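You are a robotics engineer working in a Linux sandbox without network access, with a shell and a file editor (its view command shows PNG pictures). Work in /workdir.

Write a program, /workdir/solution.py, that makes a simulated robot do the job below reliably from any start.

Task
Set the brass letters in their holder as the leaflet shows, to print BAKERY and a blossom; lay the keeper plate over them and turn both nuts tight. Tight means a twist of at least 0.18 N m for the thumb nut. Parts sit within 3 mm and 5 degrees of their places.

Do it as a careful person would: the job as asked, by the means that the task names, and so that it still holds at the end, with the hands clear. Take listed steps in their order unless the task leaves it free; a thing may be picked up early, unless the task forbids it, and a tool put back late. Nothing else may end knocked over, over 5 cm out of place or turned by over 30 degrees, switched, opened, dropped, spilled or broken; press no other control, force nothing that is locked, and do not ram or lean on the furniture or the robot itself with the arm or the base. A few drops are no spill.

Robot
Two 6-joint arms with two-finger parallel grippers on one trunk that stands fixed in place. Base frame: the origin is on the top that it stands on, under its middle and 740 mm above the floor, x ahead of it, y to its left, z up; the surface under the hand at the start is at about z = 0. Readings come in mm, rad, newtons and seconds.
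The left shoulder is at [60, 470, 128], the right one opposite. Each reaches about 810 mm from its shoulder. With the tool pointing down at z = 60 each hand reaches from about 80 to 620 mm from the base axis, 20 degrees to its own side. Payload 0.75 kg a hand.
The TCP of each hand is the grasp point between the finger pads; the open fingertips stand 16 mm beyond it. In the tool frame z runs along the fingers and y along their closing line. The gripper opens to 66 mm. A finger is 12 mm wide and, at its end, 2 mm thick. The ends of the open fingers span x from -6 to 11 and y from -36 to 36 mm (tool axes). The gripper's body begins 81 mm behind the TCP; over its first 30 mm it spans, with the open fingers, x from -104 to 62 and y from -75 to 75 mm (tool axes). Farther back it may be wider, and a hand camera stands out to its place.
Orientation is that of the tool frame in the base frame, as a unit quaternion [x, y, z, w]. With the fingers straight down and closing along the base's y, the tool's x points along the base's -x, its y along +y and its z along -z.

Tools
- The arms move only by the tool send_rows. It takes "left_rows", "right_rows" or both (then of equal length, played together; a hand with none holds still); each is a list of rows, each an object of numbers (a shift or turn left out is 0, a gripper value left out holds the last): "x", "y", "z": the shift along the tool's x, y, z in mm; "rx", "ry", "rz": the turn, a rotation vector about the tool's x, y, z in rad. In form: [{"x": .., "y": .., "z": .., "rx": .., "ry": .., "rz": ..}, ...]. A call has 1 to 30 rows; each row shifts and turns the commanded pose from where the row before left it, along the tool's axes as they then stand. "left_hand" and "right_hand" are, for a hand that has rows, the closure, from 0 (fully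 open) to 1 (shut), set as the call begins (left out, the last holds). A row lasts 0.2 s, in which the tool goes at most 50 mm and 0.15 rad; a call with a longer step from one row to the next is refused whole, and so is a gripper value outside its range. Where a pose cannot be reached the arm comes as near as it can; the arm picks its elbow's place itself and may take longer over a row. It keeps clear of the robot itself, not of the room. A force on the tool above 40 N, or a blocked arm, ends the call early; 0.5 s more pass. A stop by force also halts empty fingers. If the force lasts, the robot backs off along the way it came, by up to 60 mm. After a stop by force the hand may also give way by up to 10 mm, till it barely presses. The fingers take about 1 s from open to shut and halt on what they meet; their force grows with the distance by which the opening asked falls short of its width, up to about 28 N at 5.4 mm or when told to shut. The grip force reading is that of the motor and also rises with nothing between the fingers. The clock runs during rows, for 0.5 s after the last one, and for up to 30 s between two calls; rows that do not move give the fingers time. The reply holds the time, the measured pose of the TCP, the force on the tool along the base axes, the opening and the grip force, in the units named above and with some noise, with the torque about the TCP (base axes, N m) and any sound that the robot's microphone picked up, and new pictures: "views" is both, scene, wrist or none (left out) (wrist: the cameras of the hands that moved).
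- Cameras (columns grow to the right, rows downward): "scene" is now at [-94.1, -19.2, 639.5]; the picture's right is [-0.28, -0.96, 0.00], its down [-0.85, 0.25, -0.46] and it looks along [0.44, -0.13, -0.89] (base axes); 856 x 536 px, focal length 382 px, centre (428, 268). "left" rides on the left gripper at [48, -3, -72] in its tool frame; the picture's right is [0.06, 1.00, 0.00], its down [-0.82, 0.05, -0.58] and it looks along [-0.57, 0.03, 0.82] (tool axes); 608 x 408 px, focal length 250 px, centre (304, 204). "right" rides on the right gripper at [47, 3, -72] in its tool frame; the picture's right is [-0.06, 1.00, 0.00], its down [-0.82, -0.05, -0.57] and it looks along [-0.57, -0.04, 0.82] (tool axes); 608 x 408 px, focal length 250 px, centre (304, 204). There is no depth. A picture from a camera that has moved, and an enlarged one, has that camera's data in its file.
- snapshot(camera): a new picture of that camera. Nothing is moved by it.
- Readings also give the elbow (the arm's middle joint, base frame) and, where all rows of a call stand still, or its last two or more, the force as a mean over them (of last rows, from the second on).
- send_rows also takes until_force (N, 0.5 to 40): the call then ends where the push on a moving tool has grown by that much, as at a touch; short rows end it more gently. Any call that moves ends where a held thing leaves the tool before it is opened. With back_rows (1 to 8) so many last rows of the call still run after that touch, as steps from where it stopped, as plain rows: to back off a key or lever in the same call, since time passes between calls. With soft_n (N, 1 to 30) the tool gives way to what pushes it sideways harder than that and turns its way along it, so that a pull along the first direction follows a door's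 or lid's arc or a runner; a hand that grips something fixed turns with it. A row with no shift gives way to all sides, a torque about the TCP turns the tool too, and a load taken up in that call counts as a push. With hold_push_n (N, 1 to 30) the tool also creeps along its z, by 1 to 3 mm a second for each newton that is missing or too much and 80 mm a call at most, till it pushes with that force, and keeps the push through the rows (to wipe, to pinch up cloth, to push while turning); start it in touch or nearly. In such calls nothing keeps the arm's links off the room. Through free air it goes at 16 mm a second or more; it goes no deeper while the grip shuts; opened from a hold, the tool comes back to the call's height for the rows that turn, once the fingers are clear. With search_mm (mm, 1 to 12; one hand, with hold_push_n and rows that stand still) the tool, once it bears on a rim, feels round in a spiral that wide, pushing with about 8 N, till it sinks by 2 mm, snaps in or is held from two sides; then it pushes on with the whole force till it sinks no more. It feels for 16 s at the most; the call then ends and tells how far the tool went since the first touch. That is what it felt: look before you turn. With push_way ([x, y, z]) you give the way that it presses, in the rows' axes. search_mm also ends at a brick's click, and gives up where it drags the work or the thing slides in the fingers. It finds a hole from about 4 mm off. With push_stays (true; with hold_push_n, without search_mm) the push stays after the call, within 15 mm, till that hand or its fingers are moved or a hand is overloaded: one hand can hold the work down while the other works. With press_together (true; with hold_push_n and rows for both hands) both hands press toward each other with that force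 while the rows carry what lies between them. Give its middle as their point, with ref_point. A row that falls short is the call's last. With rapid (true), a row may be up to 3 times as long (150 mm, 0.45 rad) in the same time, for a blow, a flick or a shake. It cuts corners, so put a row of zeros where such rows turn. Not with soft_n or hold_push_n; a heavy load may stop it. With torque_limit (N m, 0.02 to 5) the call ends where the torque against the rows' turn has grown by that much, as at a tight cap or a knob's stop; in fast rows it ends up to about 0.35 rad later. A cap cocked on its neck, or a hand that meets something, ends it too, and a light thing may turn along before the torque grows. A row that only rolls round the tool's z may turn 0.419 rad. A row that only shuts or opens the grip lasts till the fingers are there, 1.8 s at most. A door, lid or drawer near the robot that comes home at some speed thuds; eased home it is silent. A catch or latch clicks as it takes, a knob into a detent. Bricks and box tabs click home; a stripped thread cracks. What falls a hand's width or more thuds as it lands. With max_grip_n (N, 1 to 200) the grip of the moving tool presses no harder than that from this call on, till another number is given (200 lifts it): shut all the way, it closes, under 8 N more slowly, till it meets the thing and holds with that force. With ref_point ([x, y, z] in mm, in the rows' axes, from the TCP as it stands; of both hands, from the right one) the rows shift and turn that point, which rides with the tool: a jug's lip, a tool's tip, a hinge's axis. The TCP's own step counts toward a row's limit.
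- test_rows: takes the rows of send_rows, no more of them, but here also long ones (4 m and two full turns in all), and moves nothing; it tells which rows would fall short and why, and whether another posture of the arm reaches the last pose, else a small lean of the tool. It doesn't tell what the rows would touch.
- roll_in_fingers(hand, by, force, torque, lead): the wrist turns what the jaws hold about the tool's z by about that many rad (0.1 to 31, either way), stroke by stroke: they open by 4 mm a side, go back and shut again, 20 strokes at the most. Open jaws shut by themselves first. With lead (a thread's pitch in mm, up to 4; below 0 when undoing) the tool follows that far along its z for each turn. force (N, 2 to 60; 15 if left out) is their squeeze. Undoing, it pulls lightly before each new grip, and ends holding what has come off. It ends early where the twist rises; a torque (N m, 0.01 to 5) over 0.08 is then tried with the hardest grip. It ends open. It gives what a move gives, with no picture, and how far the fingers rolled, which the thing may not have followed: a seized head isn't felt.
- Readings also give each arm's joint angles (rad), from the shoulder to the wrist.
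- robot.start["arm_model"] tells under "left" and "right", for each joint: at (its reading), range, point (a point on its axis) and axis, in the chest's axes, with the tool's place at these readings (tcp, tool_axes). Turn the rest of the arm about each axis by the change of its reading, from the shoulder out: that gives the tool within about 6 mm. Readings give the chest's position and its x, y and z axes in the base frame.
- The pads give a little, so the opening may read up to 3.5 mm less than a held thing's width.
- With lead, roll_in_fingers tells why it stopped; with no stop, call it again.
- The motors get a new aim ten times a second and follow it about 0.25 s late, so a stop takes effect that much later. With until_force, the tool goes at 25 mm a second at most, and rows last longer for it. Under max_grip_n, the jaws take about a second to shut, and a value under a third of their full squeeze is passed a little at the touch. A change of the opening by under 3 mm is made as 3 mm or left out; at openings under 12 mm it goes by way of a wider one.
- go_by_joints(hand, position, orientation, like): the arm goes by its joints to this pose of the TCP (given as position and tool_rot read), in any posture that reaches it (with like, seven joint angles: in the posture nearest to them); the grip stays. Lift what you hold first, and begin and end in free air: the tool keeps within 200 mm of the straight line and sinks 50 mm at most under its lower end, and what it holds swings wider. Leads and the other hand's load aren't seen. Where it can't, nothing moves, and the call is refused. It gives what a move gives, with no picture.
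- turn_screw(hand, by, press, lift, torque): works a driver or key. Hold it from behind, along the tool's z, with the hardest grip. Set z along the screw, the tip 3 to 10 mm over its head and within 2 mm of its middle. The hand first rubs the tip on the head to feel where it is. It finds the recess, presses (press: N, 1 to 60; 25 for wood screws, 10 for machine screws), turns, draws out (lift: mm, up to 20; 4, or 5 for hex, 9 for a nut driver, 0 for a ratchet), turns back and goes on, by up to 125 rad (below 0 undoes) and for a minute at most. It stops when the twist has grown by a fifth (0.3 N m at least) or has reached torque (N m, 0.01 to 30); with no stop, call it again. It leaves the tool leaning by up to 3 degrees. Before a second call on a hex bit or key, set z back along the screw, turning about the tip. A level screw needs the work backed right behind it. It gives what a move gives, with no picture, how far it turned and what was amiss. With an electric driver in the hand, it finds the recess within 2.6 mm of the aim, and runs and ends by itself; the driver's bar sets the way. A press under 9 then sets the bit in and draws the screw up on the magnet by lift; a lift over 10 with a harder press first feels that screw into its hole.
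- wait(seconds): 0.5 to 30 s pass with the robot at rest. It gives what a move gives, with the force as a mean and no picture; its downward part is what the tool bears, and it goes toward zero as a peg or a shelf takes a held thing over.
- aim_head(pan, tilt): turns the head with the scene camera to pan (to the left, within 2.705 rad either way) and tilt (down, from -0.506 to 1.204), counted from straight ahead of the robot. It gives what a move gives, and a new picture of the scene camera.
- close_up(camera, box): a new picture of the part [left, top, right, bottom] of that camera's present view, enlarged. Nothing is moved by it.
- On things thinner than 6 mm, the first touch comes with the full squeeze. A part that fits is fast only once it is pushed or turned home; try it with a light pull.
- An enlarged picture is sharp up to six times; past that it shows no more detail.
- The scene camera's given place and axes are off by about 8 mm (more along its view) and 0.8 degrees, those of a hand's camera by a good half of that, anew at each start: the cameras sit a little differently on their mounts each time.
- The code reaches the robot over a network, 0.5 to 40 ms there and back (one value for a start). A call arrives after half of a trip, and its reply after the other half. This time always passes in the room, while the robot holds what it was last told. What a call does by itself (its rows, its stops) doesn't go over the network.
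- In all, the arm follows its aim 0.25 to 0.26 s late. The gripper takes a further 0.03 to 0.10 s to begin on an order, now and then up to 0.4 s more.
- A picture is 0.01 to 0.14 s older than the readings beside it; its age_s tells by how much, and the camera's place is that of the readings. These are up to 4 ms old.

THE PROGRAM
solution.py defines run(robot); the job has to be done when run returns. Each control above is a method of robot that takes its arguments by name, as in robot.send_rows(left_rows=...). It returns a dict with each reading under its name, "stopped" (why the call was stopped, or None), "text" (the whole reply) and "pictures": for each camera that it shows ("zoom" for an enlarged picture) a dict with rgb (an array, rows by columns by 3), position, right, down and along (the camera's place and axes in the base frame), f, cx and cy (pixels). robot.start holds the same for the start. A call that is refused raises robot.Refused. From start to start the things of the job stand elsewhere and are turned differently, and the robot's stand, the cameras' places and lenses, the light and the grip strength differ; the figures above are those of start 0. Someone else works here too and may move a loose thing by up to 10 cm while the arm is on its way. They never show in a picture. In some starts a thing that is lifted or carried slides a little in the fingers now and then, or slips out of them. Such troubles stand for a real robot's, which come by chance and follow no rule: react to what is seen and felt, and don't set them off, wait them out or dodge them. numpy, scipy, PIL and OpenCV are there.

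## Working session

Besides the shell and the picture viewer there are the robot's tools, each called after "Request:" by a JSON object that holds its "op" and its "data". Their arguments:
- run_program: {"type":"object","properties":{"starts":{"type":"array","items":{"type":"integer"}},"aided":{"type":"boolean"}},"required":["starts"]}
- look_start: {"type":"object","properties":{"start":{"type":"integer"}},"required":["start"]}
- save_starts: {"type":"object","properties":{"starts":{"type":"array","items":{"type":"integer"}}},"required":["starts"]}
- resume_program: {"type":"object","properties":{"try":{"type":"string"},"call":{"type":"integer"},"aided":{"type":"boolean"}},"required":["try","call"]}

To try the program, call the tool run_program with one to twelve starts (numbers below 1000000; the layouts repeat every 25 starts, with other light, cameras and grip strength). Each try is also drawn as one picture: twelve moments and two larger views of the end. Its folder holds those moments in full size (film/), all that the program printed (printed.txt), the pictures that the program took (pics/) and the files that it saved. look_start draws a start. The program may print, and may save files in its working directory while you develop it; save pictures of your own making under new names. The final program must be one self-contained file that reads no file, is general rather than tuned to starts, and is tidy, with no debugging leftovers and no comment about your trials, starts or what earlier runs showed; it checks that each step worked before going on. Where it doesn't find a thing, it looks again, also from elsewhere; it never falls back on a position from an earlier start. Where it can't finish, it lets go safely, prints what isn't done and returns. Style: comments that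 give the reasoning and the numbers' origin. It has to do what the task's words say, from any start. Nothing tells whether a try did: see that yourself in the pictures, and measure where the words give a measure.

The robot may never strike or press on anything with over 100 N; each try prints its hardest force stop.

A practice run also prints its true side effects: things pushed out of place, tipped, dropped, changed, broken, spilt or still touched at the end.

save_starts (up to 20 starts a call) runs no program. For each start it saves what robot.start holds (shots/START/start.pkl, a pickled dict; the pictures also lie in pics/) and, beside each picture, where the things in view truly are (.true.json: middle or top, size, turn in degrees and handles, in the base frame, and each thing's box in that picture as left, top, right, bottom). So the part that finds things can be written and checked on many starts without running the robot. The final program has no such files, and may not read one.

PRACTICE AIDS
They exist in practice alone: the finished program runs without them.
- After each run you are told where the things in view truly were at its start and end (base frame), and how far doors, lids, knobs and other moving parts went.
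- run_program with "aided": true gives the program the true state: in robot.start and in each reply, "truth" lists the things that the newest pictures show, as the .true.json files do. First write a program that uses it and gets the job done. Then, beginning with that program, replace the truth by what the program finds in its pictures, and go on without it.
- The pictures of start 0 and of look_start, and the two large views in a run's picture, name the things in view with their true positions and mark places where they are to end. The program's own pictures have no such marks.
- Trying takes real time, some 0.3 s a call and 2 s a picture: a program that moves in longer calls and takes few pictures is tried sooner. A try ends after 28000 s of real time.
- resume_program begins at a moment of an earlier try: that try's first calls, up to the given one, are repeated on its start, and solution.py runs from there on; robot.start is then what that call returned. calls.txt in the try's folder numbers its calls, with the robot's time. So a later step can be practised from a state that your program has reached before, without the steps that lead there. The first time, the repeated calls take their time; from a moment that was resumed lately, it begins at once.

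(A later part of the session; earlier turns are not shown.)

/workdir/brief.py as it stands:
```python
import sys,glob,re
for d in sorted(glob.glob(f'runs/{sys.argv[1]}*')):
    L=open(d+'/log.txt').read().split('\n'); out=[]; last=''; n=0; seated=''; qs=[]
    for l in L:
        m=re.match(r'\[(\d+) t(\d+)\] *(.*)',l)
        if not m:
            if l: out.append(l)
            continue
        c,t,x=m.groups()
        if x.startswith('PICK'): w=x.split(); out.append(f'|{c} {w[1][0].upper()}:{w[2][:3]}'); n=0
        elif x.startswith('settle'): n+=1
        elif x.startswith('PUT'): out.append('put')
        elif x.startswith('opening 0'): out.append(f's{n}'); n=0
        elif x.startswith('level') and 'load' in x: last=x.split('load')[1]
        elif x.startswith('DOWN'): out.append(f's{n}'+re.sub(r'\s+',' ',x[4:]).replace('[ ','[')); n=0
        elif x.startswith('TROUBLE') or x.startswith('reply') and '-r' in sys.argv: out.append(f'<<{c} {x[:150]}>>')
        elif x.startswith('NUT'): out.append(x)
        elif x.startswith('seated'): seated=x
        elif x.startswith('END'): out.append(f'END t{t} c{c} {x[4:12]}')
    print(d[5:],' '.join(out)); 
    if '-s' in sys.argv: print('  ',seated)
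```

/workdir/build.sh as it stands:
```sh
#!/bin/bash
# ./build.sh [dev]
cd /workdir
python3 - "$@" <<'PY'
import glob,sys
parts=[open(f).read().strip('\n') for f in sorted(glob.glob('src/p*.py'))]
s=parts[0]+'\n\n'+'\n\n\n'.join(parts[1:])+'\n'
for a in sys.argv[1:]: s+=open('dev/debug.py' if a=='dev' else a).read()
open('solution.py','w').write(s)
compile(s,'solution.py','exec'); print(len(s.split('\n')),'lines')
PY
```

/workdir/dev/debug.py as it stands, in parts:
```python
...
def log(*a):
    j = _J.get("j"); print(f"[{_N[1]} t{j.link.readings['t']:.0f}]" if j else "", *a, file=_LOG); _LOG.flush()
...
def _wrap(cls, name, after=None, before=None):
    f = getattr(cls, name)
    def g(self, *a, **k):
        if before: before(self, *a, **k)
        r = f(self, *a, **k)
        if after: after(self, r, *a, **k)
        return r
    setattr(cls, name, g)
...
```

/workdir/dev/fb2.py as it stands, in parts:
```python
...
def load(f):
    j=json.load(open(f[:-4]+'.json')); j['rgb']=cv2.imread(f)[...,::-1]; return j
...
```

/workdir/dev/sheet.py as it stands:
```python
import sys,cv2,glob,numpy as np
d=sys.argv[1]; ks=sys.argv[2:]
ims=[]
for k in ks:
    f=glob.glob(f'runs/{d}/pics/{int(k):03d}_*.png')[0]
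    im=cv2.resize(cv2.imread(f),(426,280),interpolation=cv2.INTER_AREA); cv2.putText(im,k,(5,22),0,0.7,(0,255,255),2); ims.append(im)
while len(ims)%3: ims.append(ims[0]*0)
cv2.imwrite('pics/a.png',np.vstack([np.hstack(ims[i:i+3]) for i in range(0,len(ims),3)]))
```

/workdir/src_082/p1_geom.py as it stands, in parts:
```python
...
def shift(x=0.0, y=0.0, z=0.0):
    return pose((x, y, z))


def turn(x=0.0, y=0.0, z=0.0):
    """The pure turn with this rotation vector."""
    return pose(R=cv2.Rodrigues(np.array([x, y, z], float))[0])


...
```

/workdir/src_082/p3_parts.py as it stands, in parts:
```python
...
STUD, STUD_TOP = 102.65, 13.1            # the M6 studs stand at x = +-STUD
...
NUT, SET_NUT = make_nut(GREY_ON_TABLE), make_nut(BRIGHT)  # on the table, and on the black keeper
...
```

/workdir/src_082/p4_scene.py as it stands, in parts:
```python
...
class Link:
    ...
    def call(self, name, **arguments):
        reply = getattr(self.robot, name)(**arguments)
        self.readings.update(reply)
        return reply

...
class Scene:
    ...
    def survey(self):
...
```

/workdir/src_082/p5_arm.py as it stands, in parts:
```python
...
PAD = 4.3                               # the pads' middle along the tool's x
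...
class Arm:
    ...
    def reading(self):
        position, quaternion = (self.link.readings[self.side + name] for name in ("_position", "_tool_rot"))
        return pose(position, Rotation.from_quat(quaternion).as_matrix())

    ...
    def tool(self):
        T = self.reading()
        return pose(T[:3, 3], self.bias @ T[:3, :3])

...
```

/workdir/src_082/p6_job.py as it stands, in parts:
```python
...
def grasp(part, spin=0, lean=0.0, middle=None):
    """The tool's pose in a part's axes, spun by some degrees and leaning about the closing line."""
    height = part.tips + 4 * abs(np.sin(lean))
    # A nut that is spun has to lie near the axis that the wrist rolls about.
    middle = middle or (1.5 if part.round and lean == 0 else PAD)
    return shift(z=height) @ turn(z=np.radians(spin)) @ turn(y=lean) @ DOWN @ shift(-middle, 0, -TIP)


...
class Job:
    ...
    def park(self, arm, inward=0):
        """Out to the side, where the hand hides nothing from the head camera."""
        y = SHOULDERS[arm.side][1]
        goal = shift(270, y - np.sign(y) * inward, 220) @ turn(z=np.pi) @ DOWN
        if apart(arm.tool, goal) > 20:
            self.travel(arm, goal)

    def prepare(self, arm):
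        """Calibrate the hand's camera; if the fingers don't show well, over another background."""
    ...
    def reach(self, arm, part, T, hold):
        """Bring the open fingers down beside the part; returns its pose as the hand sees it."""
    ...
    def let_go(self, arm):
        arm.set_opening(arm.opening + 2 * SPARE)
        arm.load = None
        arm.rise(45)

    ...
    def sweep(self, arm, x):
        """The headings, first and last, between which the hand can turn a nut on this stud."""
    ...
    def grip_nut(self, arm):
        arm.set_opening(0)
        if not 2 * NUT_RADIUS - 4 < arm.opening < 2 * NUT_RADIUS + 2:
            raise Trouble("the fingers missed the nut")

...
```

```bash
cd /workdir && python - <<'E'
import json,glob
fs=sorted(glob.glob('runs/082_start172/pics/*.json'))
for f in fs:
    n=int(f.split('/')[-1][:3])
    if 310<=n<=350:
        j=json.load(open(f)); print(n,f.split('_')[-1],j['position'],j['along'],j['right'])
E
```

```text
310 zoom.json [152.0, -134.6, 138.3] [0.051, 0.5868, -0.8082] [-0.9851, 0.1623, 0.0558]
312 zoom.json [152.4, -135.1, 139.2] [0.0439, 0.5864, -0.8088] [-0.9856, 0.1576, 0.0608]
314 zoom.json [152.2, -138.1, 110.8] [0.0466, 0.5916, -0.8049] [-0.9866, 0.1532, 0.0556]
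319 scene.json [-100.5, -3.1, 632.3] [0.3605, -0.0185, -0.9326] [-0.0514, -0.9987, 0.0]
320 zoom.json [-100.5, -3.1, 632.3] [0.3605, -0.0185, -0.9326] [-0.0514, -0.9987, 0.0]
321 zoom.json [-100.5, -3.1, 632.3] [0.3605, -0.0185, -0.9326] [-0.0514, -0.9987, 0.0]
329 zoom.json [14.9, 68.2, 142.8] [-0.2087, 0.2985, -0.9313] [-0.8068, -0.5907, -0.0086]
331 zoom.json [24.7, 77.4, 128.7] [-0.1979, 0.2564, -0.9461] [-0.7885, -0.615, -0.0017]
336 zoom.json [27.4, 82.1, 150.8] [-0.1954, 0.2723, -0.9422] [-0.7774, -0.6287, -0.0204]
343 scene.json [-100.5, -3.1, 632.3] [0.3605, -0.0185, -0.9326] [-0.0514, -0.9987, 0.0]
344 zoom.json [-100.5, -3.1, 632.3] [0.3605, -0.0185, -0.9326] [-0.0514, -0.9987, 0.0]
345 zoom.json [-100.5, -3.1, 632.3] [0.3605, -0.0185, -0.9326] [-0.0514, -0.9987, 0.0]
346 scene.json [-110.9, 33.7, 632.3] [0.2976, 0.2044, -0.9326] [0.5662, -0.8243, 0.0]
347 zoom.json [-110.9, 33.8, 632.3] [0.2975, 0.2044, -0.9326] [0.5663, -0.8242, 0.0]
348 zoom.json [-110.9, 33.8, 632.3] [0.2975, 0.2044, -0.9326] [0.5663, -0.8242, 0.0]
349 zoom.json [-110.9, 33.8, 632.3] [0.2975, 0.2044, -0.9326] [0.5663, -0.8242, 0.0]
350 zoom.json [-110.9, 33.8, 632.3] [0.2975, 0.2044, -0.9326] [0.5663, -0.8242, 0.0]
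```

```bash
cd /workdir && python dev/sheet.py 082_start172 319 329 331 336 343 346
```

```text
(no output)
```

View /workdir/pics/a.png

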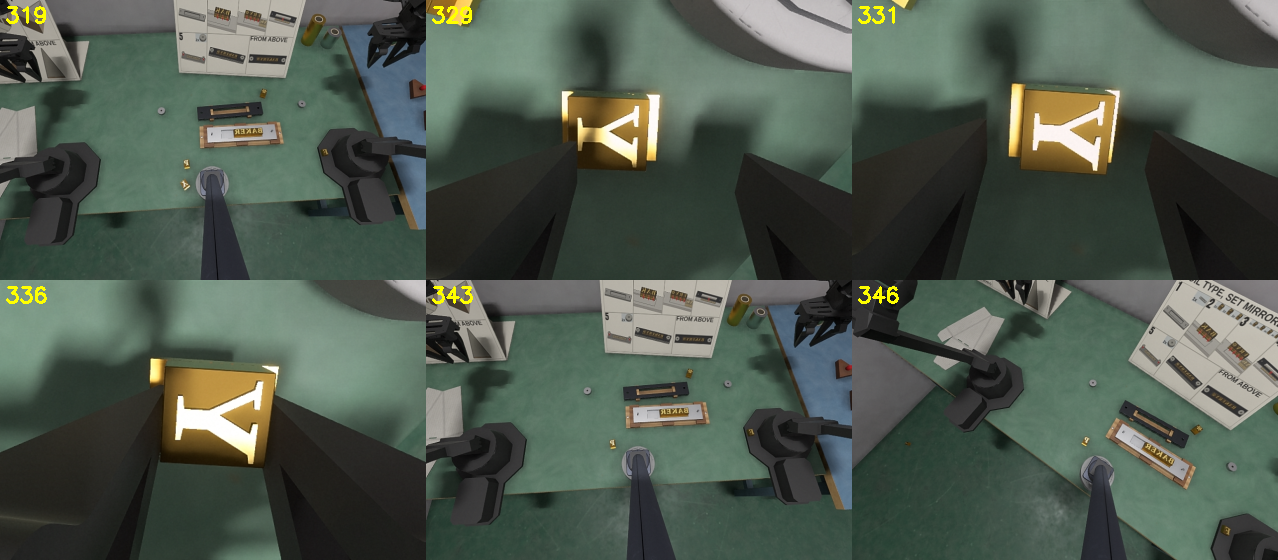

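```bash
cd /workdir && grep -l "left the tool" runs/*/log.txt | wc -l; grep -h -A1 "left the tool" runs/07*/log.txt | cut -c1-260 | head -20; cat src/p3_parts.py | sed -n 60,178p
```

```text
27
[333 t516]   reply send_rows {} | left joints allow a turn about the tool's z of: [0.873, -5.061] stopped in row 6 (left hand): the held thing left the tool; the commanded pose is now the measured one
[333 t516] TROUBLE the left arm stopped in row 6 (left hand): the held thing left the tool
[334 t518]  opening 14.0 -> 14.0 f0.0
        self.spins, self.handles = range(0, 360, 15), [(0,) * 6]  # how and where it may be taken
        self.spread = [6, 6, 6, 0.05, 0.05, 0.05]  # of a fit in a hand's picture
        self.play = 3.3                 # how far the opening may be from its width: the pads give
        self.solids = [self.body]       # convex pieces that hide what lies behind
        self.tipped, self.lying = 0, []  # see make_lying()

    def resting(self, T):
        """The turn T, shifted so that the part touches the table over the origin."""
        corners = carry(T, np.concatenate(self.solids))
        return shift(*-corners.mean(0)[:2], -corners[:, 2].min()) @ T


def make_lying(block, edges, spin, angle, next_angle):
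    """A block or nut as it lies when spun and then tipped about y, with its top toward +x.
    A turn back by part.tipped brings it to its next stable attitude, at next_angle."""
    T = block.resting(turn(y=angle) @ turn(z=spin))
    solids = [carry(T, solid) for solid in block.solids]
    *half, top = np.abs(np.concatenate(solids)).max(0)
    part = Part(block.name, half, top, half, 5.0, placed(T, edges))
    part.solids, part.spread, part.tipped = solids, block.spread, angle - next_angle
    part.play = 9                       # it is held by its foot or by its body
    return part


def make_block(name, width, loops):
    w = width / 2
    more = [edge(oblong(w, BODY, FACE), ANY, 0.7), edge(oblong(w, FOOT), ANY, 0.7, -UP)]
    for s in (1, -1):
        end, ledge = (0, s, 0), (0, s, 0.3)
        lines = [([(-w, s * y, z), (w, s * y, z)], facing) for y, z, facing in
                 ((FOOT, 0, end), (FOOT, FOOT_TOP, ledge), (BODY, FOOT_TOP, end), (BODY, FACE, end))]
        lines += [([(s * w, -y, z), (s * w, y, z)], (s, 0, 0)) for y, z in ((FOOT, 0), (BODY, FACE))]
        for x in (w, -w):
            a, b, c, d = ((x, s * y, z) for y, z in ((FOOT, 0), (FOOT, FOOT_TOP), (BODY, FOOT_TOP), (BODY, FACE)))
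            lines += [([a, b, c, d], (x, 0, 0)), ([a, b], end), ([c, d], end)]
        more += [edge(line, ANY, 0.7, facing, closed=False) for line, facing in lines]
    mark = np.concatenate([edge(loop, BRIGHT, 0.5) for loop in loops])
    # The fingertips stay 3 mm over its foot, so that they clear the holder.
    part = Part(name, (w, FOOT), RELIEF, (w, BODY), FOOT_TOP + 3.3, mark, more)
    tiers = (w, FOOT, 0, FOOT_TOP), (w, BODY, FOOT_TOP, FACE), (w - 1.5, 8, FACE, RELIEF)
    part.solids = [np.r_[oblong(x, y, low), oblong(x, y, high)] for x, y, low, high in tiers]
    # Dropped, it may land on a side, on an end (drooping, as the foot is longer) or on its glyph.
    side = np.pi / 2
    end = side + np.arctan2(FOOT - BODY, FACE - FOOT_TOP)
    part.lying = [make_lying(part, np.concatenate(more)[::2], *how)
                  for how in ((0, side, 0), (side, end, 0), (side, np.pi, end))]
    return part


def make_holder():
    a, b = POCKET
    more = [edge(oblong(a + 1, b + 1), ANY, 1.0)]
    for z, rise in ((-1, 0.5), (-DEPTH, 0)):
        corners = oblong(a, b, z)
        for k, inward in enumerate(((1, 0), (0, -1), (-1, 0), (0, 1))):
            more.append(edge(corners[[k, (k + 1) % 4]], ANY, 1.0, (*inward, rise), closed=False))
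    more += [edge(oval(2.05, 2.05, STUD_TOP) + (x, 0, 0), ANY, 0.5) for x in (STUD, -STUD)]
    # Its room is that of the wooden jig round it.
    return Part("holder", (140, 38), 0, None, None, edge(oblong(PLATE[0], 26.2), GREY_ON_WOOD, 1.5), more)


def make_keeper():
    mark = np.r_[edge(oblong(*PLATE, THICK), BLUE_BLACK, 1.5), edge(oblong(*WINDOW, THICK)[::-1], BLUE_BLACK, 1.5)]
    part = Part("keeper", PLATE, THICK, PLATE, -2.0, mark)
    # Its walls are black too: where one faces the camera, the outline is that wall's lower edge.
    upper, lower = mark.copy(), placed(shift(z=-THICK), mark)
    wall = np.cross(UP, mark[:, 1])
    upper[:, 3], lower[:, 3] = 0.15 * UP - wall, 0.15 * UP + wall
    holes = [edge(oval(4.05, 4.05, THICK) + (x, 0, 0), ANY, 0.7) for x in (STUD, -STUD)]
    part.edges = np.concatenate([upper, lower, *holes])
    part.spread[3] = 1e-4               # so narrow that its roll hardly shows
    # If it lies close beside something, it is taken off its middle, or by one rail through the window;
    # on the table with higher fingertips; if it leans, with a hand that leans less.
    part.period, part.spins = 180, (0, 180)
    part.handles = list(itertools.product((0, -25, 25, -50, 50), (0, -RAIL, RAIL), (0, 3), (0, -0.2, 0.2), [0], [0]))
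    rail, end = oblong(PLATE[0], (PLATE[1] - WINDOW[1]) / 2), oblong((PLATE[0] - WINDOW[0]) / 2, PLATE[1])
    part.solids = [np.r_[piece, piece + (0, 0, THICK)] + s * (np.array([*PLATE, 0]) - piece.max(0))
                   for piece in (rail, end) for s in (1, -1)]
    return part


def make_nut(kind):
    mark = np.r_[edge(oval(NUT_RADIUS, NUT_RADIUS, NUT_TOP, 24), kind, 1.1),
                 edge(oval(3.3, 3.3, NUT_TOP)[::-1], kind, 0.6)]
    part = Part("nut", (13, 13), NUT_TOP, (13, 13), 3.5, mark)
    part.edges[:, 2] = ANY              # its polished top may mirror the black hand
    part.round, part.period, part.solids = True, 15, [np.r_[oval(13, 13), oval(13, 13, NUT_TOP)]]
    part.spread = [6, 6, 6, 0.02, 0.02, 1e-4]
    part.lying = [make_lying(part, part.edges, 0, np.pi / 2, 0)]  # on its rim
    return part


def make_lump():
    """Any block or nut that lies askew, and so is taken unseen: it is from 10 to 36 mm wide."""
    part = Part("fallen part", (14, 14), 26, (18, 18), 4.0, np.zeros((0, 4, 3)))
    part.round, part.period, part.play = True, 15, 27
    part.handles = [(0, 0, z, 0, 0, 0) for z in (0, 4, 8)]
    return part


BLOCKS = {name: make_block(name, width, [[[*map(float, p.split(",")), RELIEF] for p in loop.split()]
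                                         for loop in text.split(";")])
          for name, (width, text) in GLYPHS.items()}
BLOCKS["blossom"] = make_block("blossom", 20.2, [oval(1.69, 1.69, RELIEF)] + [
    carry(turn(z=k * np.pi / 3) @ shift(5.47), oval(3.04, 2.04, RELIEF)) for k in range(6)])
BLOCKS["blossom"].period = 180
HOLDER, KEEPER, LUMP = make_holder(), make_keeper(), make_lump()
KEEPER_OUTLINE = KEEPER.edges.copy()    # for the head camera, which sees it flat black
KEEPER.edges[:, 2] = ANY                # seen from a hand, at a slant, it may mirror something bright
# Its long edges fit the holder's as well; this outline gives the short ones more weight.
KEEPER_ENDS = KEEPER.edges[(np.abs(KEEPER.edges[:, 1, 0]) < 0.99) | (np.arange(len(KEEPER.edges)) % 4 == 0)]
NUT, SET_NUT = make_nut(GREY_ON_TABLE), make_nut(BRIGHT)  # on the table, and on the black keeper
STUD_TIP = np.r_[edge(oval(2.05, 2.05, STUD_TOP), ANY, 0.3), edge(oval(3, 3, STUD_TOP - 0.95), ANY, 0.3)]

# The leaflet sets the type mirrored: seen from the robot the glyphs stand
# upright and run from B on the right (the holder's +x) to the blossom on the left.
LINE = [BLOCKS[name] for name in ("B", "A", "K", "E", "R", "Y", "blossom")]
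```

```bash
cd /workdir && cat > /tmp/x83.py <<'E'

_RAW = False
def _stop(s,r,*a):
    if _J.get("lost") and s.link.readings["t"] < 600 and len(s.seated) == 5: raise SystemExit
_wrap(Scene,"survey",_stop)
def _slip(s, r, name, **k):
    if r.get("stopped") and "left the tool" in r["stopped"]:
        _J["lost"] = True
        side = "left" if "left_rows" in k else "right"
        log("SLIP", side, r[side + "_position"], r[side + "_tool_rot"], [[round(v,1) for v in (w.get("x",0),w.get("y",0),w.get("z",0))] for w in k[side + "_rows"]][:10])
_wrap(Link, "call", _slip)
def _route(s, r, goal, leaflet):
    if s.load is not None and sys._getframe(2).f_code.co_name == "travel": log("ROUTE", s.tool[:3,3], [tuple(np.round(T[:3,3]).astype(int).tolist()) for T in r])
_wrap(Arm, "route", _route)
E
./build.sh dev /tmp/x83.py
```

```text
1717 lines
```

Request:
{"op": "run_program", "data": {"starts": [168,172], "aided": true}}

```text
start 168: the program ran to its end; ended at 478 s after 306 calls; force stops 0; side effects: none; picture: runs/083_start168/film.png
truly, at the start (base frame, mm): letter b block middle [230.0, -37.0, 12.0], turned 87.0 degrees; letter a block middle [36.0, -94.0, 12.0], turned -90.0 degrees; letter k block middle [54.0, 273.0, 12.0], turned 37.0 degrees; letter e block middle [82.0, 192.0, 12.0], turned 113.0 degrees; letter r block middle [226.0, -336.0, 12.0], turned -66.0 degrees; letter y block middle [31.0, 190.0, 12.0], turned -143.0 degrees; blossom block middle [28.0, -279.0, 12.0], turned 54.0 degrees; keeper plate middle [323.0, -108.0, 17.0], turned -82.0 degrees; thumb nut middle [217.0, 200.0, 5.0], turned -121.0 degrees; thumb nut middle [84.0, -279.0, 5.0], turned 116.0 degrees; leaflet middle [496.0, -131.0, 133.0],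 turned -93.0 degrees; keeper rest middle [323.0, -108.0, 7.0], turned -82.0 degrees; type holder middle [160.0, -110.0, 20.0], turned -90.0 degrees; letter p block middle [70.0, 80.0, 12.0], turned -86.0 degrees; letter f block middle [80.0, -380.0, 12.0], turned -85.0 degrees
truly, at the end (base frame, mm): letter b block middle [159.0, -171.0, 26.0], turned -90.0 degrees; letter a block middle [159.0, -152.0, 26.0], turned -90.0 degrees; letter k block middle [159.0, -131.0, 26.0], turned -90.0 degrees; letter e block middle [159.0, -112.0, 26.0], turned -90.0 degrees; letter r block middle [159.0, -93.0, 26.0], turned -90.0 degrees; letter y block middle [31.0, 190.0, 12.0], turned -143.0 degrees; blossom block middle [28.0, -279.0, 12.0], turned 54.0 degrees; keeper plate middle [323.0, -108.0, 17.0], turned -82.0 degrees; thumb nut middle [217.0, 200.0, 5.0], turned -121.0 degrees; thumb nut middle [84.0, -279.0, 5.0], turned 116.0 degrees; cake slice blank right side middle [217.0, 643.0, 1.0], turned to -0.0 degrees (shut 90.0, open 0.0); letter f block middle [80.0, -380.0, 12.0], turned -85.0 degrees; cake slice blank right ear middle [109.0, 610.0, 1.0], turned to -0.0 degrees (shut 107.0, open 0.0); cake slice blank middle [207.0, 700.0, 1.0], turned -90.0 degrees; silver foil reel middle [540.0, -520.0, 30.0], turned 90.0 degrees; gold foil reel middle [560.0, -440.0, 50.0], turned 90.0 degrees
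truly, parts that move: cake slice blank right side turns from 90 (shut) to 0 (open) degrees: -0 at the start, -0 to -0 on the way, -0 at the end; cake slice blank right ear turns from 107 (shut) to 0 (open) degrees: -0 at the start, -0 to -0 on the way, -0 at the end
Trying again: the left arm stopped in row 4 (left hand): the held thing left the tool.

start 172: the program ran to its end; ended at 1677 s after 1054 calls; force stops 0; side effects: none; picture: runs/083_start172/film.png
truly, at the start (base frame, mm): letter b block middle [34.0, 143.0, 12.0], turned 31.0 degrees; letter a block middle [213.0, -463.0, 12.0], turned 71.0 degrees; letter k block middle [110.0, 184.0, 12.0], turned -101.0 degrees; letter e block middle [309.0, 39.0, 12.0], turned 3.0 degrees; letter r block middle [230.0, -230.0, 12.0], turned 114.0 degrees; letter y block middle [7.0, 86.0, 12.0], turned 124.0 degrees; blossom block middle [314.0, -211.0, 12.0], turned 68.0 degrees; keeper plate middle [247.0, -78.0, 17.0], turned -88.0 degrees; thumb nut middle [264.0, 170.0, 5.0], turned 28.0 degrees; thumb nut middle [265.0, -348.0, 5.0], turned -77.0 degrees; leaflet middle [499.0, -112.0, 133.0], turned -96.0 degrees; keeper rest middle [247.0, -78.0, 7.0], turned -88.0 degrees; type holder middle [160.0, -110.0, 20.0], turned -90.0 degrees; letter p block middle [70.0, 80.0, 12.0], turned -86.0 degrees; letter f block middle [80.0, -380.0, 12.0], turned -85.0 degrees; gold foil reel middle [560.0, -440.0, 50.0], turned 90.0 degrees
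truly, at the end (base frame, mm): letter b block middle [159.0, -171.0, 26.0], turned -90.0 degrees; letter a block middle [159.0, -152.0, 26.0], turned -90.0 degrees; letter k block middle [159.0, -131.0, 26.0], turned -90.0 degrees; letter e block middle [159.0, -112.0, 26.0], turned -90.0 degrees; letter r block middle [159.0, -93.0, 26.0], turned -90.0 degrees; letter y block middle [159.0, -73.0, 26.0], turned -90.0 degrees; blossom block middle [159.0, -53.0, 26.0], turned 90.0 degrees; keeper plate middle [158.0, -111.0, 24.0], turned -90.0 degrees; thumb nut middle [159.0, -8.0, 32.0], turned -107.0 degrees; thumb nut middle [159.0, -213.0, 32.0], turned -99.0 degrees; cake slice blank right side middle [218.0, 642.0, 1.0], turned to -0.0 degrees (shut 90.0, open 0.0); letter f block middle [80.0, -380.0, 12.0], turned -85.0 degrees; cake slice blank right ear middle [109.0, 610.0, 1.0], turned to -0.0 degrees (shut 107.0, open 0.0); cake slice blank middle [208.0, 700.0, 1.0], turned -90.0 degrees; silver foil reel middle [540.0, -520.0, 30.0], turned 90.0 degrees; gold foil reel middle [560.0, -440.0, 50.0], turned 90.0 degrees
truly, parts that move: cake slice blank right side turns from 90 (shut) to 0 (open) degrees: -0 at the start, -0 to -0 on the way, -0 at the end; cake slice blank right ear turns from 107 (shut) to 0 (open) degrees: -0 at the start, -0 to -0 on the way, -0 at the end
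Trying again: the nut sits badly in the fingers.
Trying again: the right arm stopped in row 1 (right hand): the held thing left the tool.
Trying again: the left arm stopped in row 4 (left hand): the held thing left the tool.
Trying again: the nut is not where it was.
Done.
```

```bash
cd /workdir && grep -h -E "SLIP|ROUTE" runs/083_start1*/log.txt | cut -c1-330 | grep -B1 SLIP; grep -n aim_head runs/082_start168/calls.txt | tail -14; python brief.py 083 | cut -c1-1500
```

```text
[149 t234] ROUTE [243.4 -30.7  65.3] [(243, -31, 90), (243, -31, 90), (222, -55, 90), (202, -79, 90), (181, -103, 90), (160, -127, 90), (160, -127, 90), (160, -127, 87)]
[177 t273] SLIP left [86.7, 202.2, 71.8] [-0.246, 0.969, 0.022, 0.005] [[-0.0, 0.5, -13.7], [-0.0, 0.5, -13.7], [-0.0, 0.5, -13.7], [-0.0, 0.5, -13.7]]
--
[530 t875] ROUTE [260.5 182.7  63. ] [(260, 183, 90), (260, 183, 90), (262, 177, 90), (264, 172, 90), (266, 166, 90), (267, 161, 90), (269, 156, 90), (271, 150, 90), (272, 145, 90), (274, 139, 90), (276, 134, 90), (277, 129, 90), (279, 123, 90), (281, 118, 90), (282, 112, 90), (284, 107, 90), (286, 102, 90), (288, 96, 90), (289,
[560 t931] SLIP right [311.1, -5.3, 57.7] [-0.676, 0.736, 0.021, -0.029] [[2.5, 1.5, -6.9], [2.7, 1.5, -6.9]]
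[603 t986] ROUTE [328.7   7.3  53.8] [(329, 7, 90), (329, 7, 90), (328, 7, 90), (328, 7, 90), (328, 7, 90), (327, 7, 90), (327, 7, 90), (327, 7, 90), (326, 7, 90), (326, 7, 90), (326, 7, 90), (325, 6, 90), (325, 6, 90), (325, 6, 90), (324, 6, 90), (324, 6, 90), (324, 6, 90), (323, 6, 90), (323, 6, 90), (323, 6, 90), (322, 6, 90)
[606 t996] SLIP left [316.9, 2.5, 47.6] [1.0, -0.009, -0.014, 0.0] [[3.0, -0.3, 0.5], [0.0, -0.0, 0.0], [-0.7, 0.3, 10.3], [-0.7, 0.2, 7.7], [-0.5, 0.1, 5.1], [-0.3, 0.1, 2.5], [-0.0, 0.0, 0.0]]
392:392 683.3 s aim_head
419:419 724.9 s aim_head
452:452 777.1 s aim_head
482:482 823.5 s aim_head
512:512 867.7 s aim_head
546:546 911.1 s aim_head
590:590 964.9 s aim_head
669:669 1167.3 s aim_head
698:698 1220.0 s aim_head
749:749 1284.0 s aim_head
869:869 1559.1 s aim_head
929:929 1672.7 s aim_head
997:997 1808.7 s aim_head
1063:1063 1944.3 s aim_head
083_start168 |26 R:B s2 s2 [-0.6 -0.5 0.4] |54 R:A s2 put |80 R:A s2 s3 [-0.4 -0.6 0.5] |110 L:K s3 put |139 R:K s2 s2 [-0.4 -0.4 0.2] |168 L:E s2 <<177 TROUBLE the left arm stopped in row 4 (left hand): the held thing left the tool>> NUT seek fallen E E tipped 1.57 [ 85. 214.   0.] h114.9 tilt[ 0. -0.] |190 L:E s3 put NUT seek fallen E E tipped 1.57 [286.4  73.   -0. ] h175.0 tilt[-0. -0.] |224 L:E s2 put |253 R:E s2 s2 [-0.3 -0.5 0.3] |279 R:R s3 s2 [-0.3 -0.5 0.3] END t476 c306 cpu 68.2
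083_start172 |29 L:B s2 put |57 R:B s2 s2 [-0.7 -0.2 0. ] |88 R:A s2 put |117 R:A s2 s3 [-0.4 -0.3 0.2] |147 L:K s2 put |174 R:K s2 s2 [-0.4 -0.2 0.4] |202 L:E s2 put |228 R:E s2 s2 [-0.4 -0.3 0.4] |255 R:R s2 s2 [-3. -2.7 7.2] s2 [-0.3 -0.4 -0. ] |292 L:Y s2 put |323 R:Y s2 s2 [-0.6 -0.1 -0.2] |351 R:blo s2 s2 [-0.2 -0.2 -0.1] |377 R:kee s2 s3 [-2.1 0.5 5. -0.3 -0.5 0.1] |413 R:nut s2 NUT tip [103.6   0.   13.1] NUT catch True s8 s0 s0 s0 s0 s0 s0 s2 NUT tw0.29+ |520 L:nut s2 put |549 R:nut s2 <<559 TROUBLE the nut sits badly in the fingers>> <<560 TROUBLE the right arm stopped in row 1 (right hand): the held thing left the tool>> NUT seek fallen nut fallen part tipped 0.00 [329.  -4.   0.] h-0.0 tilt[0. 0.] NUT seek nut None |595 L:fal s2 put <<606 TROUBLE the left arm stopped in row 4 (left hand): the held thing left the tool>> NUT seek fallen nut fallen part tipped 0.00 [303.  -4.   0.] h-0.0 tilt[0. 0.] NUT seek nut None |650 R:fal s2 put NUT seek fallen nut nut tipped 1.57 [317.1 -88.7  -0. ] h89.8 tilt[ 0. -0.] |682 L:nut s3 put |713 R:nut s3 NUT tip [-102.    -0.2   13.1] NUT catch False NUT catch False NUT catch False NUT catch False NUT catch False NUT catch False put |829 R:nut s3 put |847 R:nut <<851 TROUBLE the nut is not where it was>> NUT seek fallen nut nut tipped 1.57 [ 283.3 -314.    -0. ] h91.5 tilt[-0. -0.] |870 R:nut s3 put |896 R:nut s2 NUT tip [-102.    -0.1   13.1] NUT catch True s6 s2 s2 s0 s2 s0 s0 s2 NUT tw0.29+ s2 s2 NUT tw0.29+ END t1674 c1054 cpu
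```

```bash
cd /workdir && sed -n 860,1000p runs/082_start168/calls.txt | awk '{printf "%s:%s:%s  ", $1,$2,substr($4,1,4)} END{print ""}'; ls runs | grep -E "^05[3789]|^061"; diff <(sed -n '/dev-only/,$p' runs/061_start133/solution.py) dev/debug.py | head -80
```

```text
860:1533.0:send  861:1533.7:send  862:1535.8:send  863:1546.0:send  864:1546.7:send  865:1548.6:send  866:1549.7:send  867:1556.4:send  868:1558.1:send  869:1559.1:aim_  870:1560.8:clos  871:1561.0:clos  872:1568.0:send  873:1570.5:send  874:1572.2:send  875:1574.1:send  876:1574.1:clos  877:1576.8:send  878:1576.8:clos  879:1578.8:send  880:1578.8:clos  881:1579.7:send  882:1581.8:send  883:1582.8:send  884:1584.7:send  885:1585.8:send  886:1587.3:send  887:1589.0:send  888:1591.0:send  889:1591.0:clos  890:1593.7:send  891:1593.7:clos  892:1595.6:send  893:1595.6:clos  894:1596.6:send  895:1598.5:send  896:1608.2:send  897:1608.9:send  898:1610.8:send  899:1612.0:send  900:1614.3:send  901:1616.0:send  902:1617.9:send  903:1617.9:clos  904:1620.6:send  905:1620.6:clos  906:1622.6:send  907:1622.6:clos  908:1623.5:send  909:1625.6:send  910:1635.7:send  911:1636.5:send  912:1638.4:send  913:1639.5:send  914:1641.8:send  915:1643.5:send  916:1645.4:send  917:1645.4:clos  918:1648.1:send  919:1648.1:clos  920:1650.1:send  921:1650.1:clos  922:1651.0:send  923:1653.1:send  924:1660.5:send  925:1662.4:send  926:1663.5:send  927:1670.0:send  928:1671.7:send  929:1672.7:aim_  930:1674.4:clos  931:1674.6:clos  932:1681.4:send  933:1684.7:send  934:1686.4:send  935:1688.3:send  936:1688.3:clos  937:1691.1:send  938:1691.1:clos  939:1692.0:send  940:1694.0:send  941:1694.9:send  942:1696.8:send  943:1697.9:send  944:1699.4:send  945:1701.1:send  946:1703.0:send  947:1703.0:clos  948:1705.8:send  949:1705.8:clos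  950:1707.9:send  951:1707.9:clos  952:1708.9:send  953:1710.8:send  954:1719.3:send  955:1720.0:send  956:1721.9:send  957:1723.0:send  958:1725.5:send  959:1727.2:send  960:1729.2:send  961:1729.2:clos  962:1732.0:send  963:1732.0:clos  964:1733.0:send  965:1733.7:send  966:1735.6:send  967:1744.9:send  968:1745.6:send  969:1747.7:send  970:1749.0:send  971:1751.3:send  972:1753.1:send  973:1755.0:send  974:1755.0:clos  975:1757.7:send  976:1757.7:clos  977:1758.7:send  978:1760.6:send  979:1770.7:send  980:1771.4:send  981:1773.3:send  982:1774.4:send  983:1776.7:send  984:1778.5:send  985:1780.4:send  986:1780.4:clos  987:1783.2:send  988:1783.2:clos  989:1784.1:send  990:1786.0:send  991:1795.7:send  992:1796.4:send  993:1798.3:send  994:1799.5:send  995:1806.0:send  996:1807.7:send  997:1808.7:aim_  998:1810.4:clos  999:1810.6:clos  1000:1817.3:send  
053_start106
057_start124
058_start124
059_start124
061_start133
0a1,2
> 
> 
81,110d82
< 
< def run(robot):
<     j = _J["j"] = Job(robot); arm = j.right
<     j.prepare(j.left); j.prepare(arm); j.scene.survey()
<     def yaw(snap=False):
<         if snap: j.link.call("snapshot", camera="right")
<         t = [x for x in j.link.readings.get("truth") or [] if "nut" in x["name"]]
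<         t.sort(key=lambda n: abs(n["centre"][1] - arm.tool[1, 3]))
<         return t[0]["yaw"] if t else None
<     def Mz(): return round(j.link.readings["right_torque"][2] * 100)
<     def series(n, step):
<         out = []
<         for k in range(n):
<             j.link.call("send_rows", right_rows=[{"rz": step / 3}] * 3, ref_point=[PAD, 0., 0.])
<             arm.aim = arm.aim @ shift(PAD) @ turn(z=step) @ shift(-PAD)
<             m = Mz(); y = yaw()
<             out.append(f"{y:.0f}:{m}" if y is not None else f"?:{m}")
<         return " ".join(out)
<     for x in (STUD, -STUD):
<         first, last = j.sweep(arm, x)
<         T = shift(*j.scene.nuts[x][:3, 3]) @ turn(z=(first + last) / 2)
<         T = j.reach(arm, SET_NUT, T, grasp(SET_NUT, middle=PAD))
<         print("x", x, "sweep", first, last, "left at", yaw(True))
<         print(" free", series(5, 0.03), "|", series(5, -0.03))
<         j.grip_nut(arm)
<         print(" grip", arm.opening, j.link.readings["right_finger_force"])
<         print(" undo", series(30, -0.05), yaw(True))
<         print(" redo", series(50, 0.04), yaw(True))
<         j.let_go(arm)
<         j.park(arm)
```

```bash
cd /workdir && sed -n '/dev-only/,$p' runs/061_start133/solution.py | sed -n '81,200p' > /tmp/twist.py; head -3 /tmp/twist.py; sed -i '1i _RAW = False' /tmp/twist.py; ./build.sh dev /tmp/twist.py; tail -5 runs/082_start168/calls.txt; cat runs/061_start133/printed.txt
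```

```text
def run(robot):
    j = _J["j"] = Job(robot); arm = j.right
1734 lines
1062 1943.3 s send_rows
1063 1944.3 s aim_head
1064 1946.0 s close_up
1065 1946.2 s close_up
1066 1946.4 s close_up
x 102.65 sweep 1.0112795674265156 -4.388720432573484 left at 136.0
 free 136:4 136:5 136:5 136:9 136:5 | 136:0 136:-5 136:-2 136:-7 136:-6
 grip 24.9 21.5
 undo 136:-9 136:-6 136:-11 136:-24 137:-39 137:-29 137:-27 137:-25 137:-23 137:-12 137:-17 137:-8 137:-13 137:-19 137:-27 137:-31 138:-25 138:-21 138:-19 138:-18 138:-16 138:-21 138:-13 138:-14 138:-21 138:-31 139:-34 139:-19 139:-23 139:-21 139.0
 redo 139:17 139:12 139:13 139:6 139:13 139:19 139:30 139:30 139:33 138:28 138:23 138:24 138:21 138:20 138:16 138:12 138:14 138:9 138:15 138:19 138:29 138:38 138:31 138:30 138:25 137:15 137:18 137:16 137:12 137:9 137:8 137:14 137:20 137:24 137:31 137:19 137:22 137:22 137:15 137:11 137:17 137:14 137:6 137:12 137:8 137:17 137:20 137:31 136:32 136:26 136.0
x -102.65 sweep -0.3260857282628402 -4.326085728262839 left at 149.0
 free 149:7 149:4 149:1 149:11 149:9 | 149:-7 149:-5 149:-9 149:-8 149:-8
 grip 24.6 20.8
 undo 149:-25 152:-23 155:-18 158:-20 161:-14 164:-16 167:-10 169:-12 172:-9 175:-7 178:-7 -179:-8 -176:-8 -174:-9 -171:-9 -168:-9 -165:-9 -162:-8 -159:-11 -156:-12 -154:-8 -150:-10 -148:-5 -145:-10 -142:-12 -139:-10 -136:-9 -133:-7 -130:-10 -127:-9 -127.0
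 redo -129:6 -131:12 -133:6 -136:4 -138:7 -140:9 -142:5 -144:7 -147:10 -149:4 -151:7 -153:7 -156:6 -158:8 -160:8 -162:4 -164:11 -167:9 -169:8 -171:3 -173:7 -176:9 -178:6 -180:10 178:11 176:10 173:10 171:13 169:10 167:10 165:16 163:17 161:19 159:19 157:20 155:22 154:26 152:27 151:31 150:34 149:23 149:24 149:18 149:19 148:21 148:16 148:15 148:8 148:13 148:-4 148.0
```

Request:
{"op": "resume_program", "data": {"try": "082_start168", "call": 1066, "aided": true}}

```text
start 168: the program ran to its end; ended at 2224 s after 228 calls; force stops 0; side effects: none; picture: runs/084_start168/film.png
truly, at the start (base frame, mm): letter b block middle [230.0, -37.0, 12.0], turned 87.0 degrees; letter a block middle [36.0, -94.0, 12.0], turned -90.0 degrees; letter k block middle [54.0, 273.0, 12.0], turned 37.0 degrees; letter e block middle [82.0, 192.0, 12.0], turned 113.0 degrees; letter r block middle [226.0, -336.0, 12.0], turned -66.0 degrees; letter y block middle [31.0, 190.0, 12.0], turned -143.0 degrees; blossom block middle [28.0, -279.0, 12.0], turned 54.0 degrees; keeper plate middle [323.0, -108.0, 17.0], turned -82.0 degrees; thumb nut middle [217.0, 200.0, 5.0], turned -121.0 degrees; thumb nut middle [84.0, -279.0, 5.0], turned 116.0 degrees; leaflet middle [496.0, -131.0, 133.0], turned -93.0 degrees; keeper rest middle [323.0, -108.0, 7.0], turned -82.0 degrees; type holder middle [160.0, -110.0, 20.0], turned -90.0 degrees; letter p block middle [70.0, 80.0, 12.0], turned -86.0 degrees; letter f block middle [80.0, -380.0, 12.0], turned -85.0 degrees
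truly, at the end (base frame, mm): letter b block middle [160.0, -169.0, 26.0], turned -90.0 degrees; letter a block middle [160.0, -150.0, 26.0], turned -90.0 degrees; letter k block middle [160.0, -130.0, 26.0], turned -90.0 degrees; letter e block middle [159.0, -111.0, 26.0], turned -90.0 degrees; letter r block middle [159.0, -92.0, 26.0], turned -90.0 degrees; letter y block middle [159.0, -72.0, 26.0], turned -90.0 degrees; blossom block middle [159.0, -52.0, 26.0], turned 90.0 degrees; keeper plate middle [160.0, -109.0, 24.0], turned -90.0 degrees; thumb nut middle [159.0, -7.0, 32.0], turned -74.0 degrees; thumb nut middle [160.0, -212.0, 32.0], turned 87.0 degrees; cake slice blank right side middle [217.0, 643.0, 1.0], turned to -0.0 degrees (shut 90.0, open 0.0); letter f block middle [80.0, -380.0, 12.0], turned -85.0 degrees; cake slice blank right ear middle [109.0, 610.0, 1.0], turned to -0.0 degrees (shut 107.0, open 0.0); cake slice blank middle [207.0, 700.0, 1.0], turned -90.0 degrees; silver foil reel middle [540.0, -520.0, 30.0], turned 90.0 degrees; gold foil reel middle [560.0, -440.0, 50.0], turned 90.0 degrees
truly, parts that move: cake slice blank right side turns from 90 (shut) to 0 (open) degrees: -0 at the start, -0 to -0 on the way, -0 at the end; cake slice blank right ear turns from 107 (shut) to 0 (open) degrees: -0 at the start, -0 to -0 on the way, -0 at the end
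x 102.65 sweep 0.8014764390584704 -4.598523560941528 left at 94.0
 free 94:5 94:8 94:9 94:9 94:7 | 94:-5 94:-11 94:2 94:0 94:-11
 grip 24.9 21.4
 undo 94:-16 94:-11 94:-22 94:-35 94:-37 94:-30 94:-36 95:-35 95:-35 95:-19 95:-26 95:-28 95:-34 96:-31 96:-37 96:-34 99:-35 101:-34 105:-33 107:-26 110:-25 113:-24 116:-24 118:-23 121:-19 124:-21 127:-20 131:-13 133:-11 136:-11 136.0
 redo 135:15 132:2 129:3 128:5 125:5 123:4 121:13 119:16 116:16 114:16 112:21 110:20 108:22 106:19 104:30 103:34 101:40 99:34 97:46 95:50 94:52 93:57 92:38 91:63 90:52 90:31 89:37 89:41 89:35 89:35 89:51 89:52 89:61 88:72 88:39 88:41 88:37 88:40 88:36 88:44 88:53 87:64 87:28 87:27 87:30 87:19 87:26 87:31 87:12 87:14 87.0
x -102.65 sweep 0.9589164217149787 -4.441083578285021 left at -53.0
 free -53:7 -53:9 -53:11 -53:11 -53:11 | -53:-4 -53:-6 -53:-7 -53:-11 -53:-2
 grip 24.5 21.3
 undo -53:-23 -53:-36 -53:-32 -53:-27 -53:-22 -52:-22 -52:-20 -52:-12 -52:-16 -52:-17 -52:-15 -52:-24 -49:-27 -46:-22 -43:-22 -41:-25 -38:-21 -35:-22 -32:-20 -30:-19 -27:-19 -24:-15 -21:-11 -18:-13 -15:-12 -12:-11 -9:-10 -6:-13 -4:-15 -1:-13 -1.0
 redo -2:9 -4:8 -6:14 -9:9 -11:9 -14:6 -16:10 -18:13 -20:11 -22:15 -25:14 -27:16 -29:17 -32:20 -34:16 -36:24 -38:22 -40:20 -42:26 -44:33 -45:35 -46:37 -47:30 -47:30 -47:27 -47:23 -47:26 -48:19 -48:16 -48:20 -48:15 -48:19 -48:21 -48:23 -50:29 -51:30 -53:27 -55:32 -57:29 -59:31 -61:32 -62:36 -64:37 -66:42 -68:39 -70:43 -72:35 -73:34 -73:31 -74:34 -74.0
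```

```bash
cd /workdir && cat > /tmp/tw2.py <<'E'
_RAW = False
def run(robot):
    j = _J["j"] = Job(robot); arm = j.right
    j.prepare(j.left); j.prepare(arm); j.scene.survey()
    def nut(snap=False):
        if snap: j.link.call("snapshot", camera="right")
        t = [x for x in j.link.readings.get("truth") or [] if "nut" in x["name"]]
        t.sort(key=lambda n: abs(n["centre"][1] - arm.tool[1, 3]))
        return t[0]
    def state(tag):
        r = j.link.readings; n = nut(); R = arm.tool[:3, :3]
        log("S", tag, f"yaw {n['yaw']:.1f} wr {np.degrees(arm.wrist):.1f} Mz {r['right_torque'][2]*100:.0f} Ft {R.T @ np.array(r['right_ft_force'])} w {r['right_gripper_width']} f {r['right_finger_force']} tcp {arm.tool[:3,3]} aim-tcp {R.T@(arm.aim-arm.reading())[:3,3]} nut {np.array(n['centre'])}")
    def series(n, step, tag):
        for k in range(n):
            j.link.call("send_rows", right_rows=[{"rz": step / 3}] * 3, ref_point=[PAD, 0., 0.])
            arm.aim = arm.aim @ shift(PAD) @ turn(z=step) @ shift(-PAD)
            state(tag)
    x = -STUD
    first, last = j.sweep(arm, x)
    T = shift(*j.scene.nuts[x][:3, 3]) @ turn(z=first)
    T = j.reach(arm, SET_NUT, T, grasp(SET_NUT, middle=PAD))
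    print(nut(True))
    state("open")
    j.grip_nut(arm); state("grip")
    series(70, 0.05, "redo")
    j.let_go(arm)
    j.park(arm)
E
./build.sh dev /tmp/tw2.py
```

```text
1730 lines
```

Request:
{"op": "resume_program", "data": {"try": "082_start168", "call": 1066, "aided": true}}

```text
start 168: the program ran to its end; ended at 2088 s after 106 calls; force stops 0; side effects: none; picture: runs/085_start168/film.png
truly, at the start (base frame, mm): letter b block middle [230.0, -37.0, 12.0], turned 87.0 degrees; letter a block middle [36.0, -94.0, 12.0], turned -90.0 degrees; letter k block middle [54.0, 273.0, 12.0], turned 37.0 degrees; letter e block middle [82.0, 192.0, 12.0], turned 113.0 degrees; letter r block middle [226.0, -336.0, 12.0], turned -66.0 degrees; letter y block middle [31.0, 190.0, 12.0], turned -143.0 degrees; blossom block middle [28.0, -279.0, 12.0], turned 54.0 degrees; keeper plate middle [323.0, -108.0, 17.0], turned -82.0 degrees; thumb nut middle [217.0, 200.0, 5.0], turned -121.0 degrees; thumb nut middle [84.0, -279.0, 5.0], turned 116.0 degrees; leaflet middle [496.0, -131.0, 133.0], turned -93.0 degrees; keeper rest middle [323.0, -108.0, 7.0], turned -82.0 degrees; type holder middle [160.0, -110.0, 20.0], turned -90.0 degrees; letter p block middle [70.0, 80.0, 12.0], turned -86.0 degrees; letter f block middle [80.0, -380.0, 12.0], turned -85.0 degrees
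truly, at the end (base frame, mm): letter b block middle [159.0, -170.0, 26.0], turned -90.0 degrees; letter a block middle [159.0, -152.0, 26.0], turned -90.0 degrees; letter k block middle [160.0, -131.0, 26.0], turned -90.0 degrees; letter e block middle [160.0, -112.0, 26.0], turned -90.0 degrees; letter r block middle [160.0, -93.0, 26.0], turned -90.0 degrees; letter y block middle [160.0, -73.0, 26.0], turned -90.0 degrees; blossom block middle [160.0, -53.0, 26.0], turned 90.0 degrees; keeper plate middle [160.0, -110.0, 24.0], turned -90.0 degrees; thumb nut middle [161.0, -8.0, 32.0], turned -55.0 degrees; thumb nut middle [160.0, -213.0, 32.0], turned 93.0 degrees; cake slice blank right side middle [217.0, 643.0, 1.0], turned to -0.0 degrees (shut 90.0, open 0.0); letter f block middle [80.0, -380.0, 12.0], turned -85.0 degrees; cake slice blank right ear middle [109.0, 610.0, 1.0], turned to -0.0 degrees (shut 107.0, open 0.0); gold foil reel middle [560.0, -440.0, 50.0], turned 90.0 degrees; silver foil reel middle [540.0, -520.0, 30.0], turned 90.0 degrees; cake slice blank middle [207.0, 700.0, 1.0], turned -90.0 degrees
truly, parts that move: cake slice blank right side turns from 90 (shut) to 0 (open) degrees: -0 at the start, -0 to -0 on the way, -0 at the end; cake slice blank right ear turns from 107 (shut) to 0 (open) degrees: -0 at the start, -0 to -0 on the way, -0 at the end
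{'name': 'thumb nut', 'centre': [159.0, -8.0, 32.0], 'size': [26.0, 26.0, 10.0], 'yaw': -54.0, 'tilt': 0, 'foot_top_z': [26.0, 37.0]}
```

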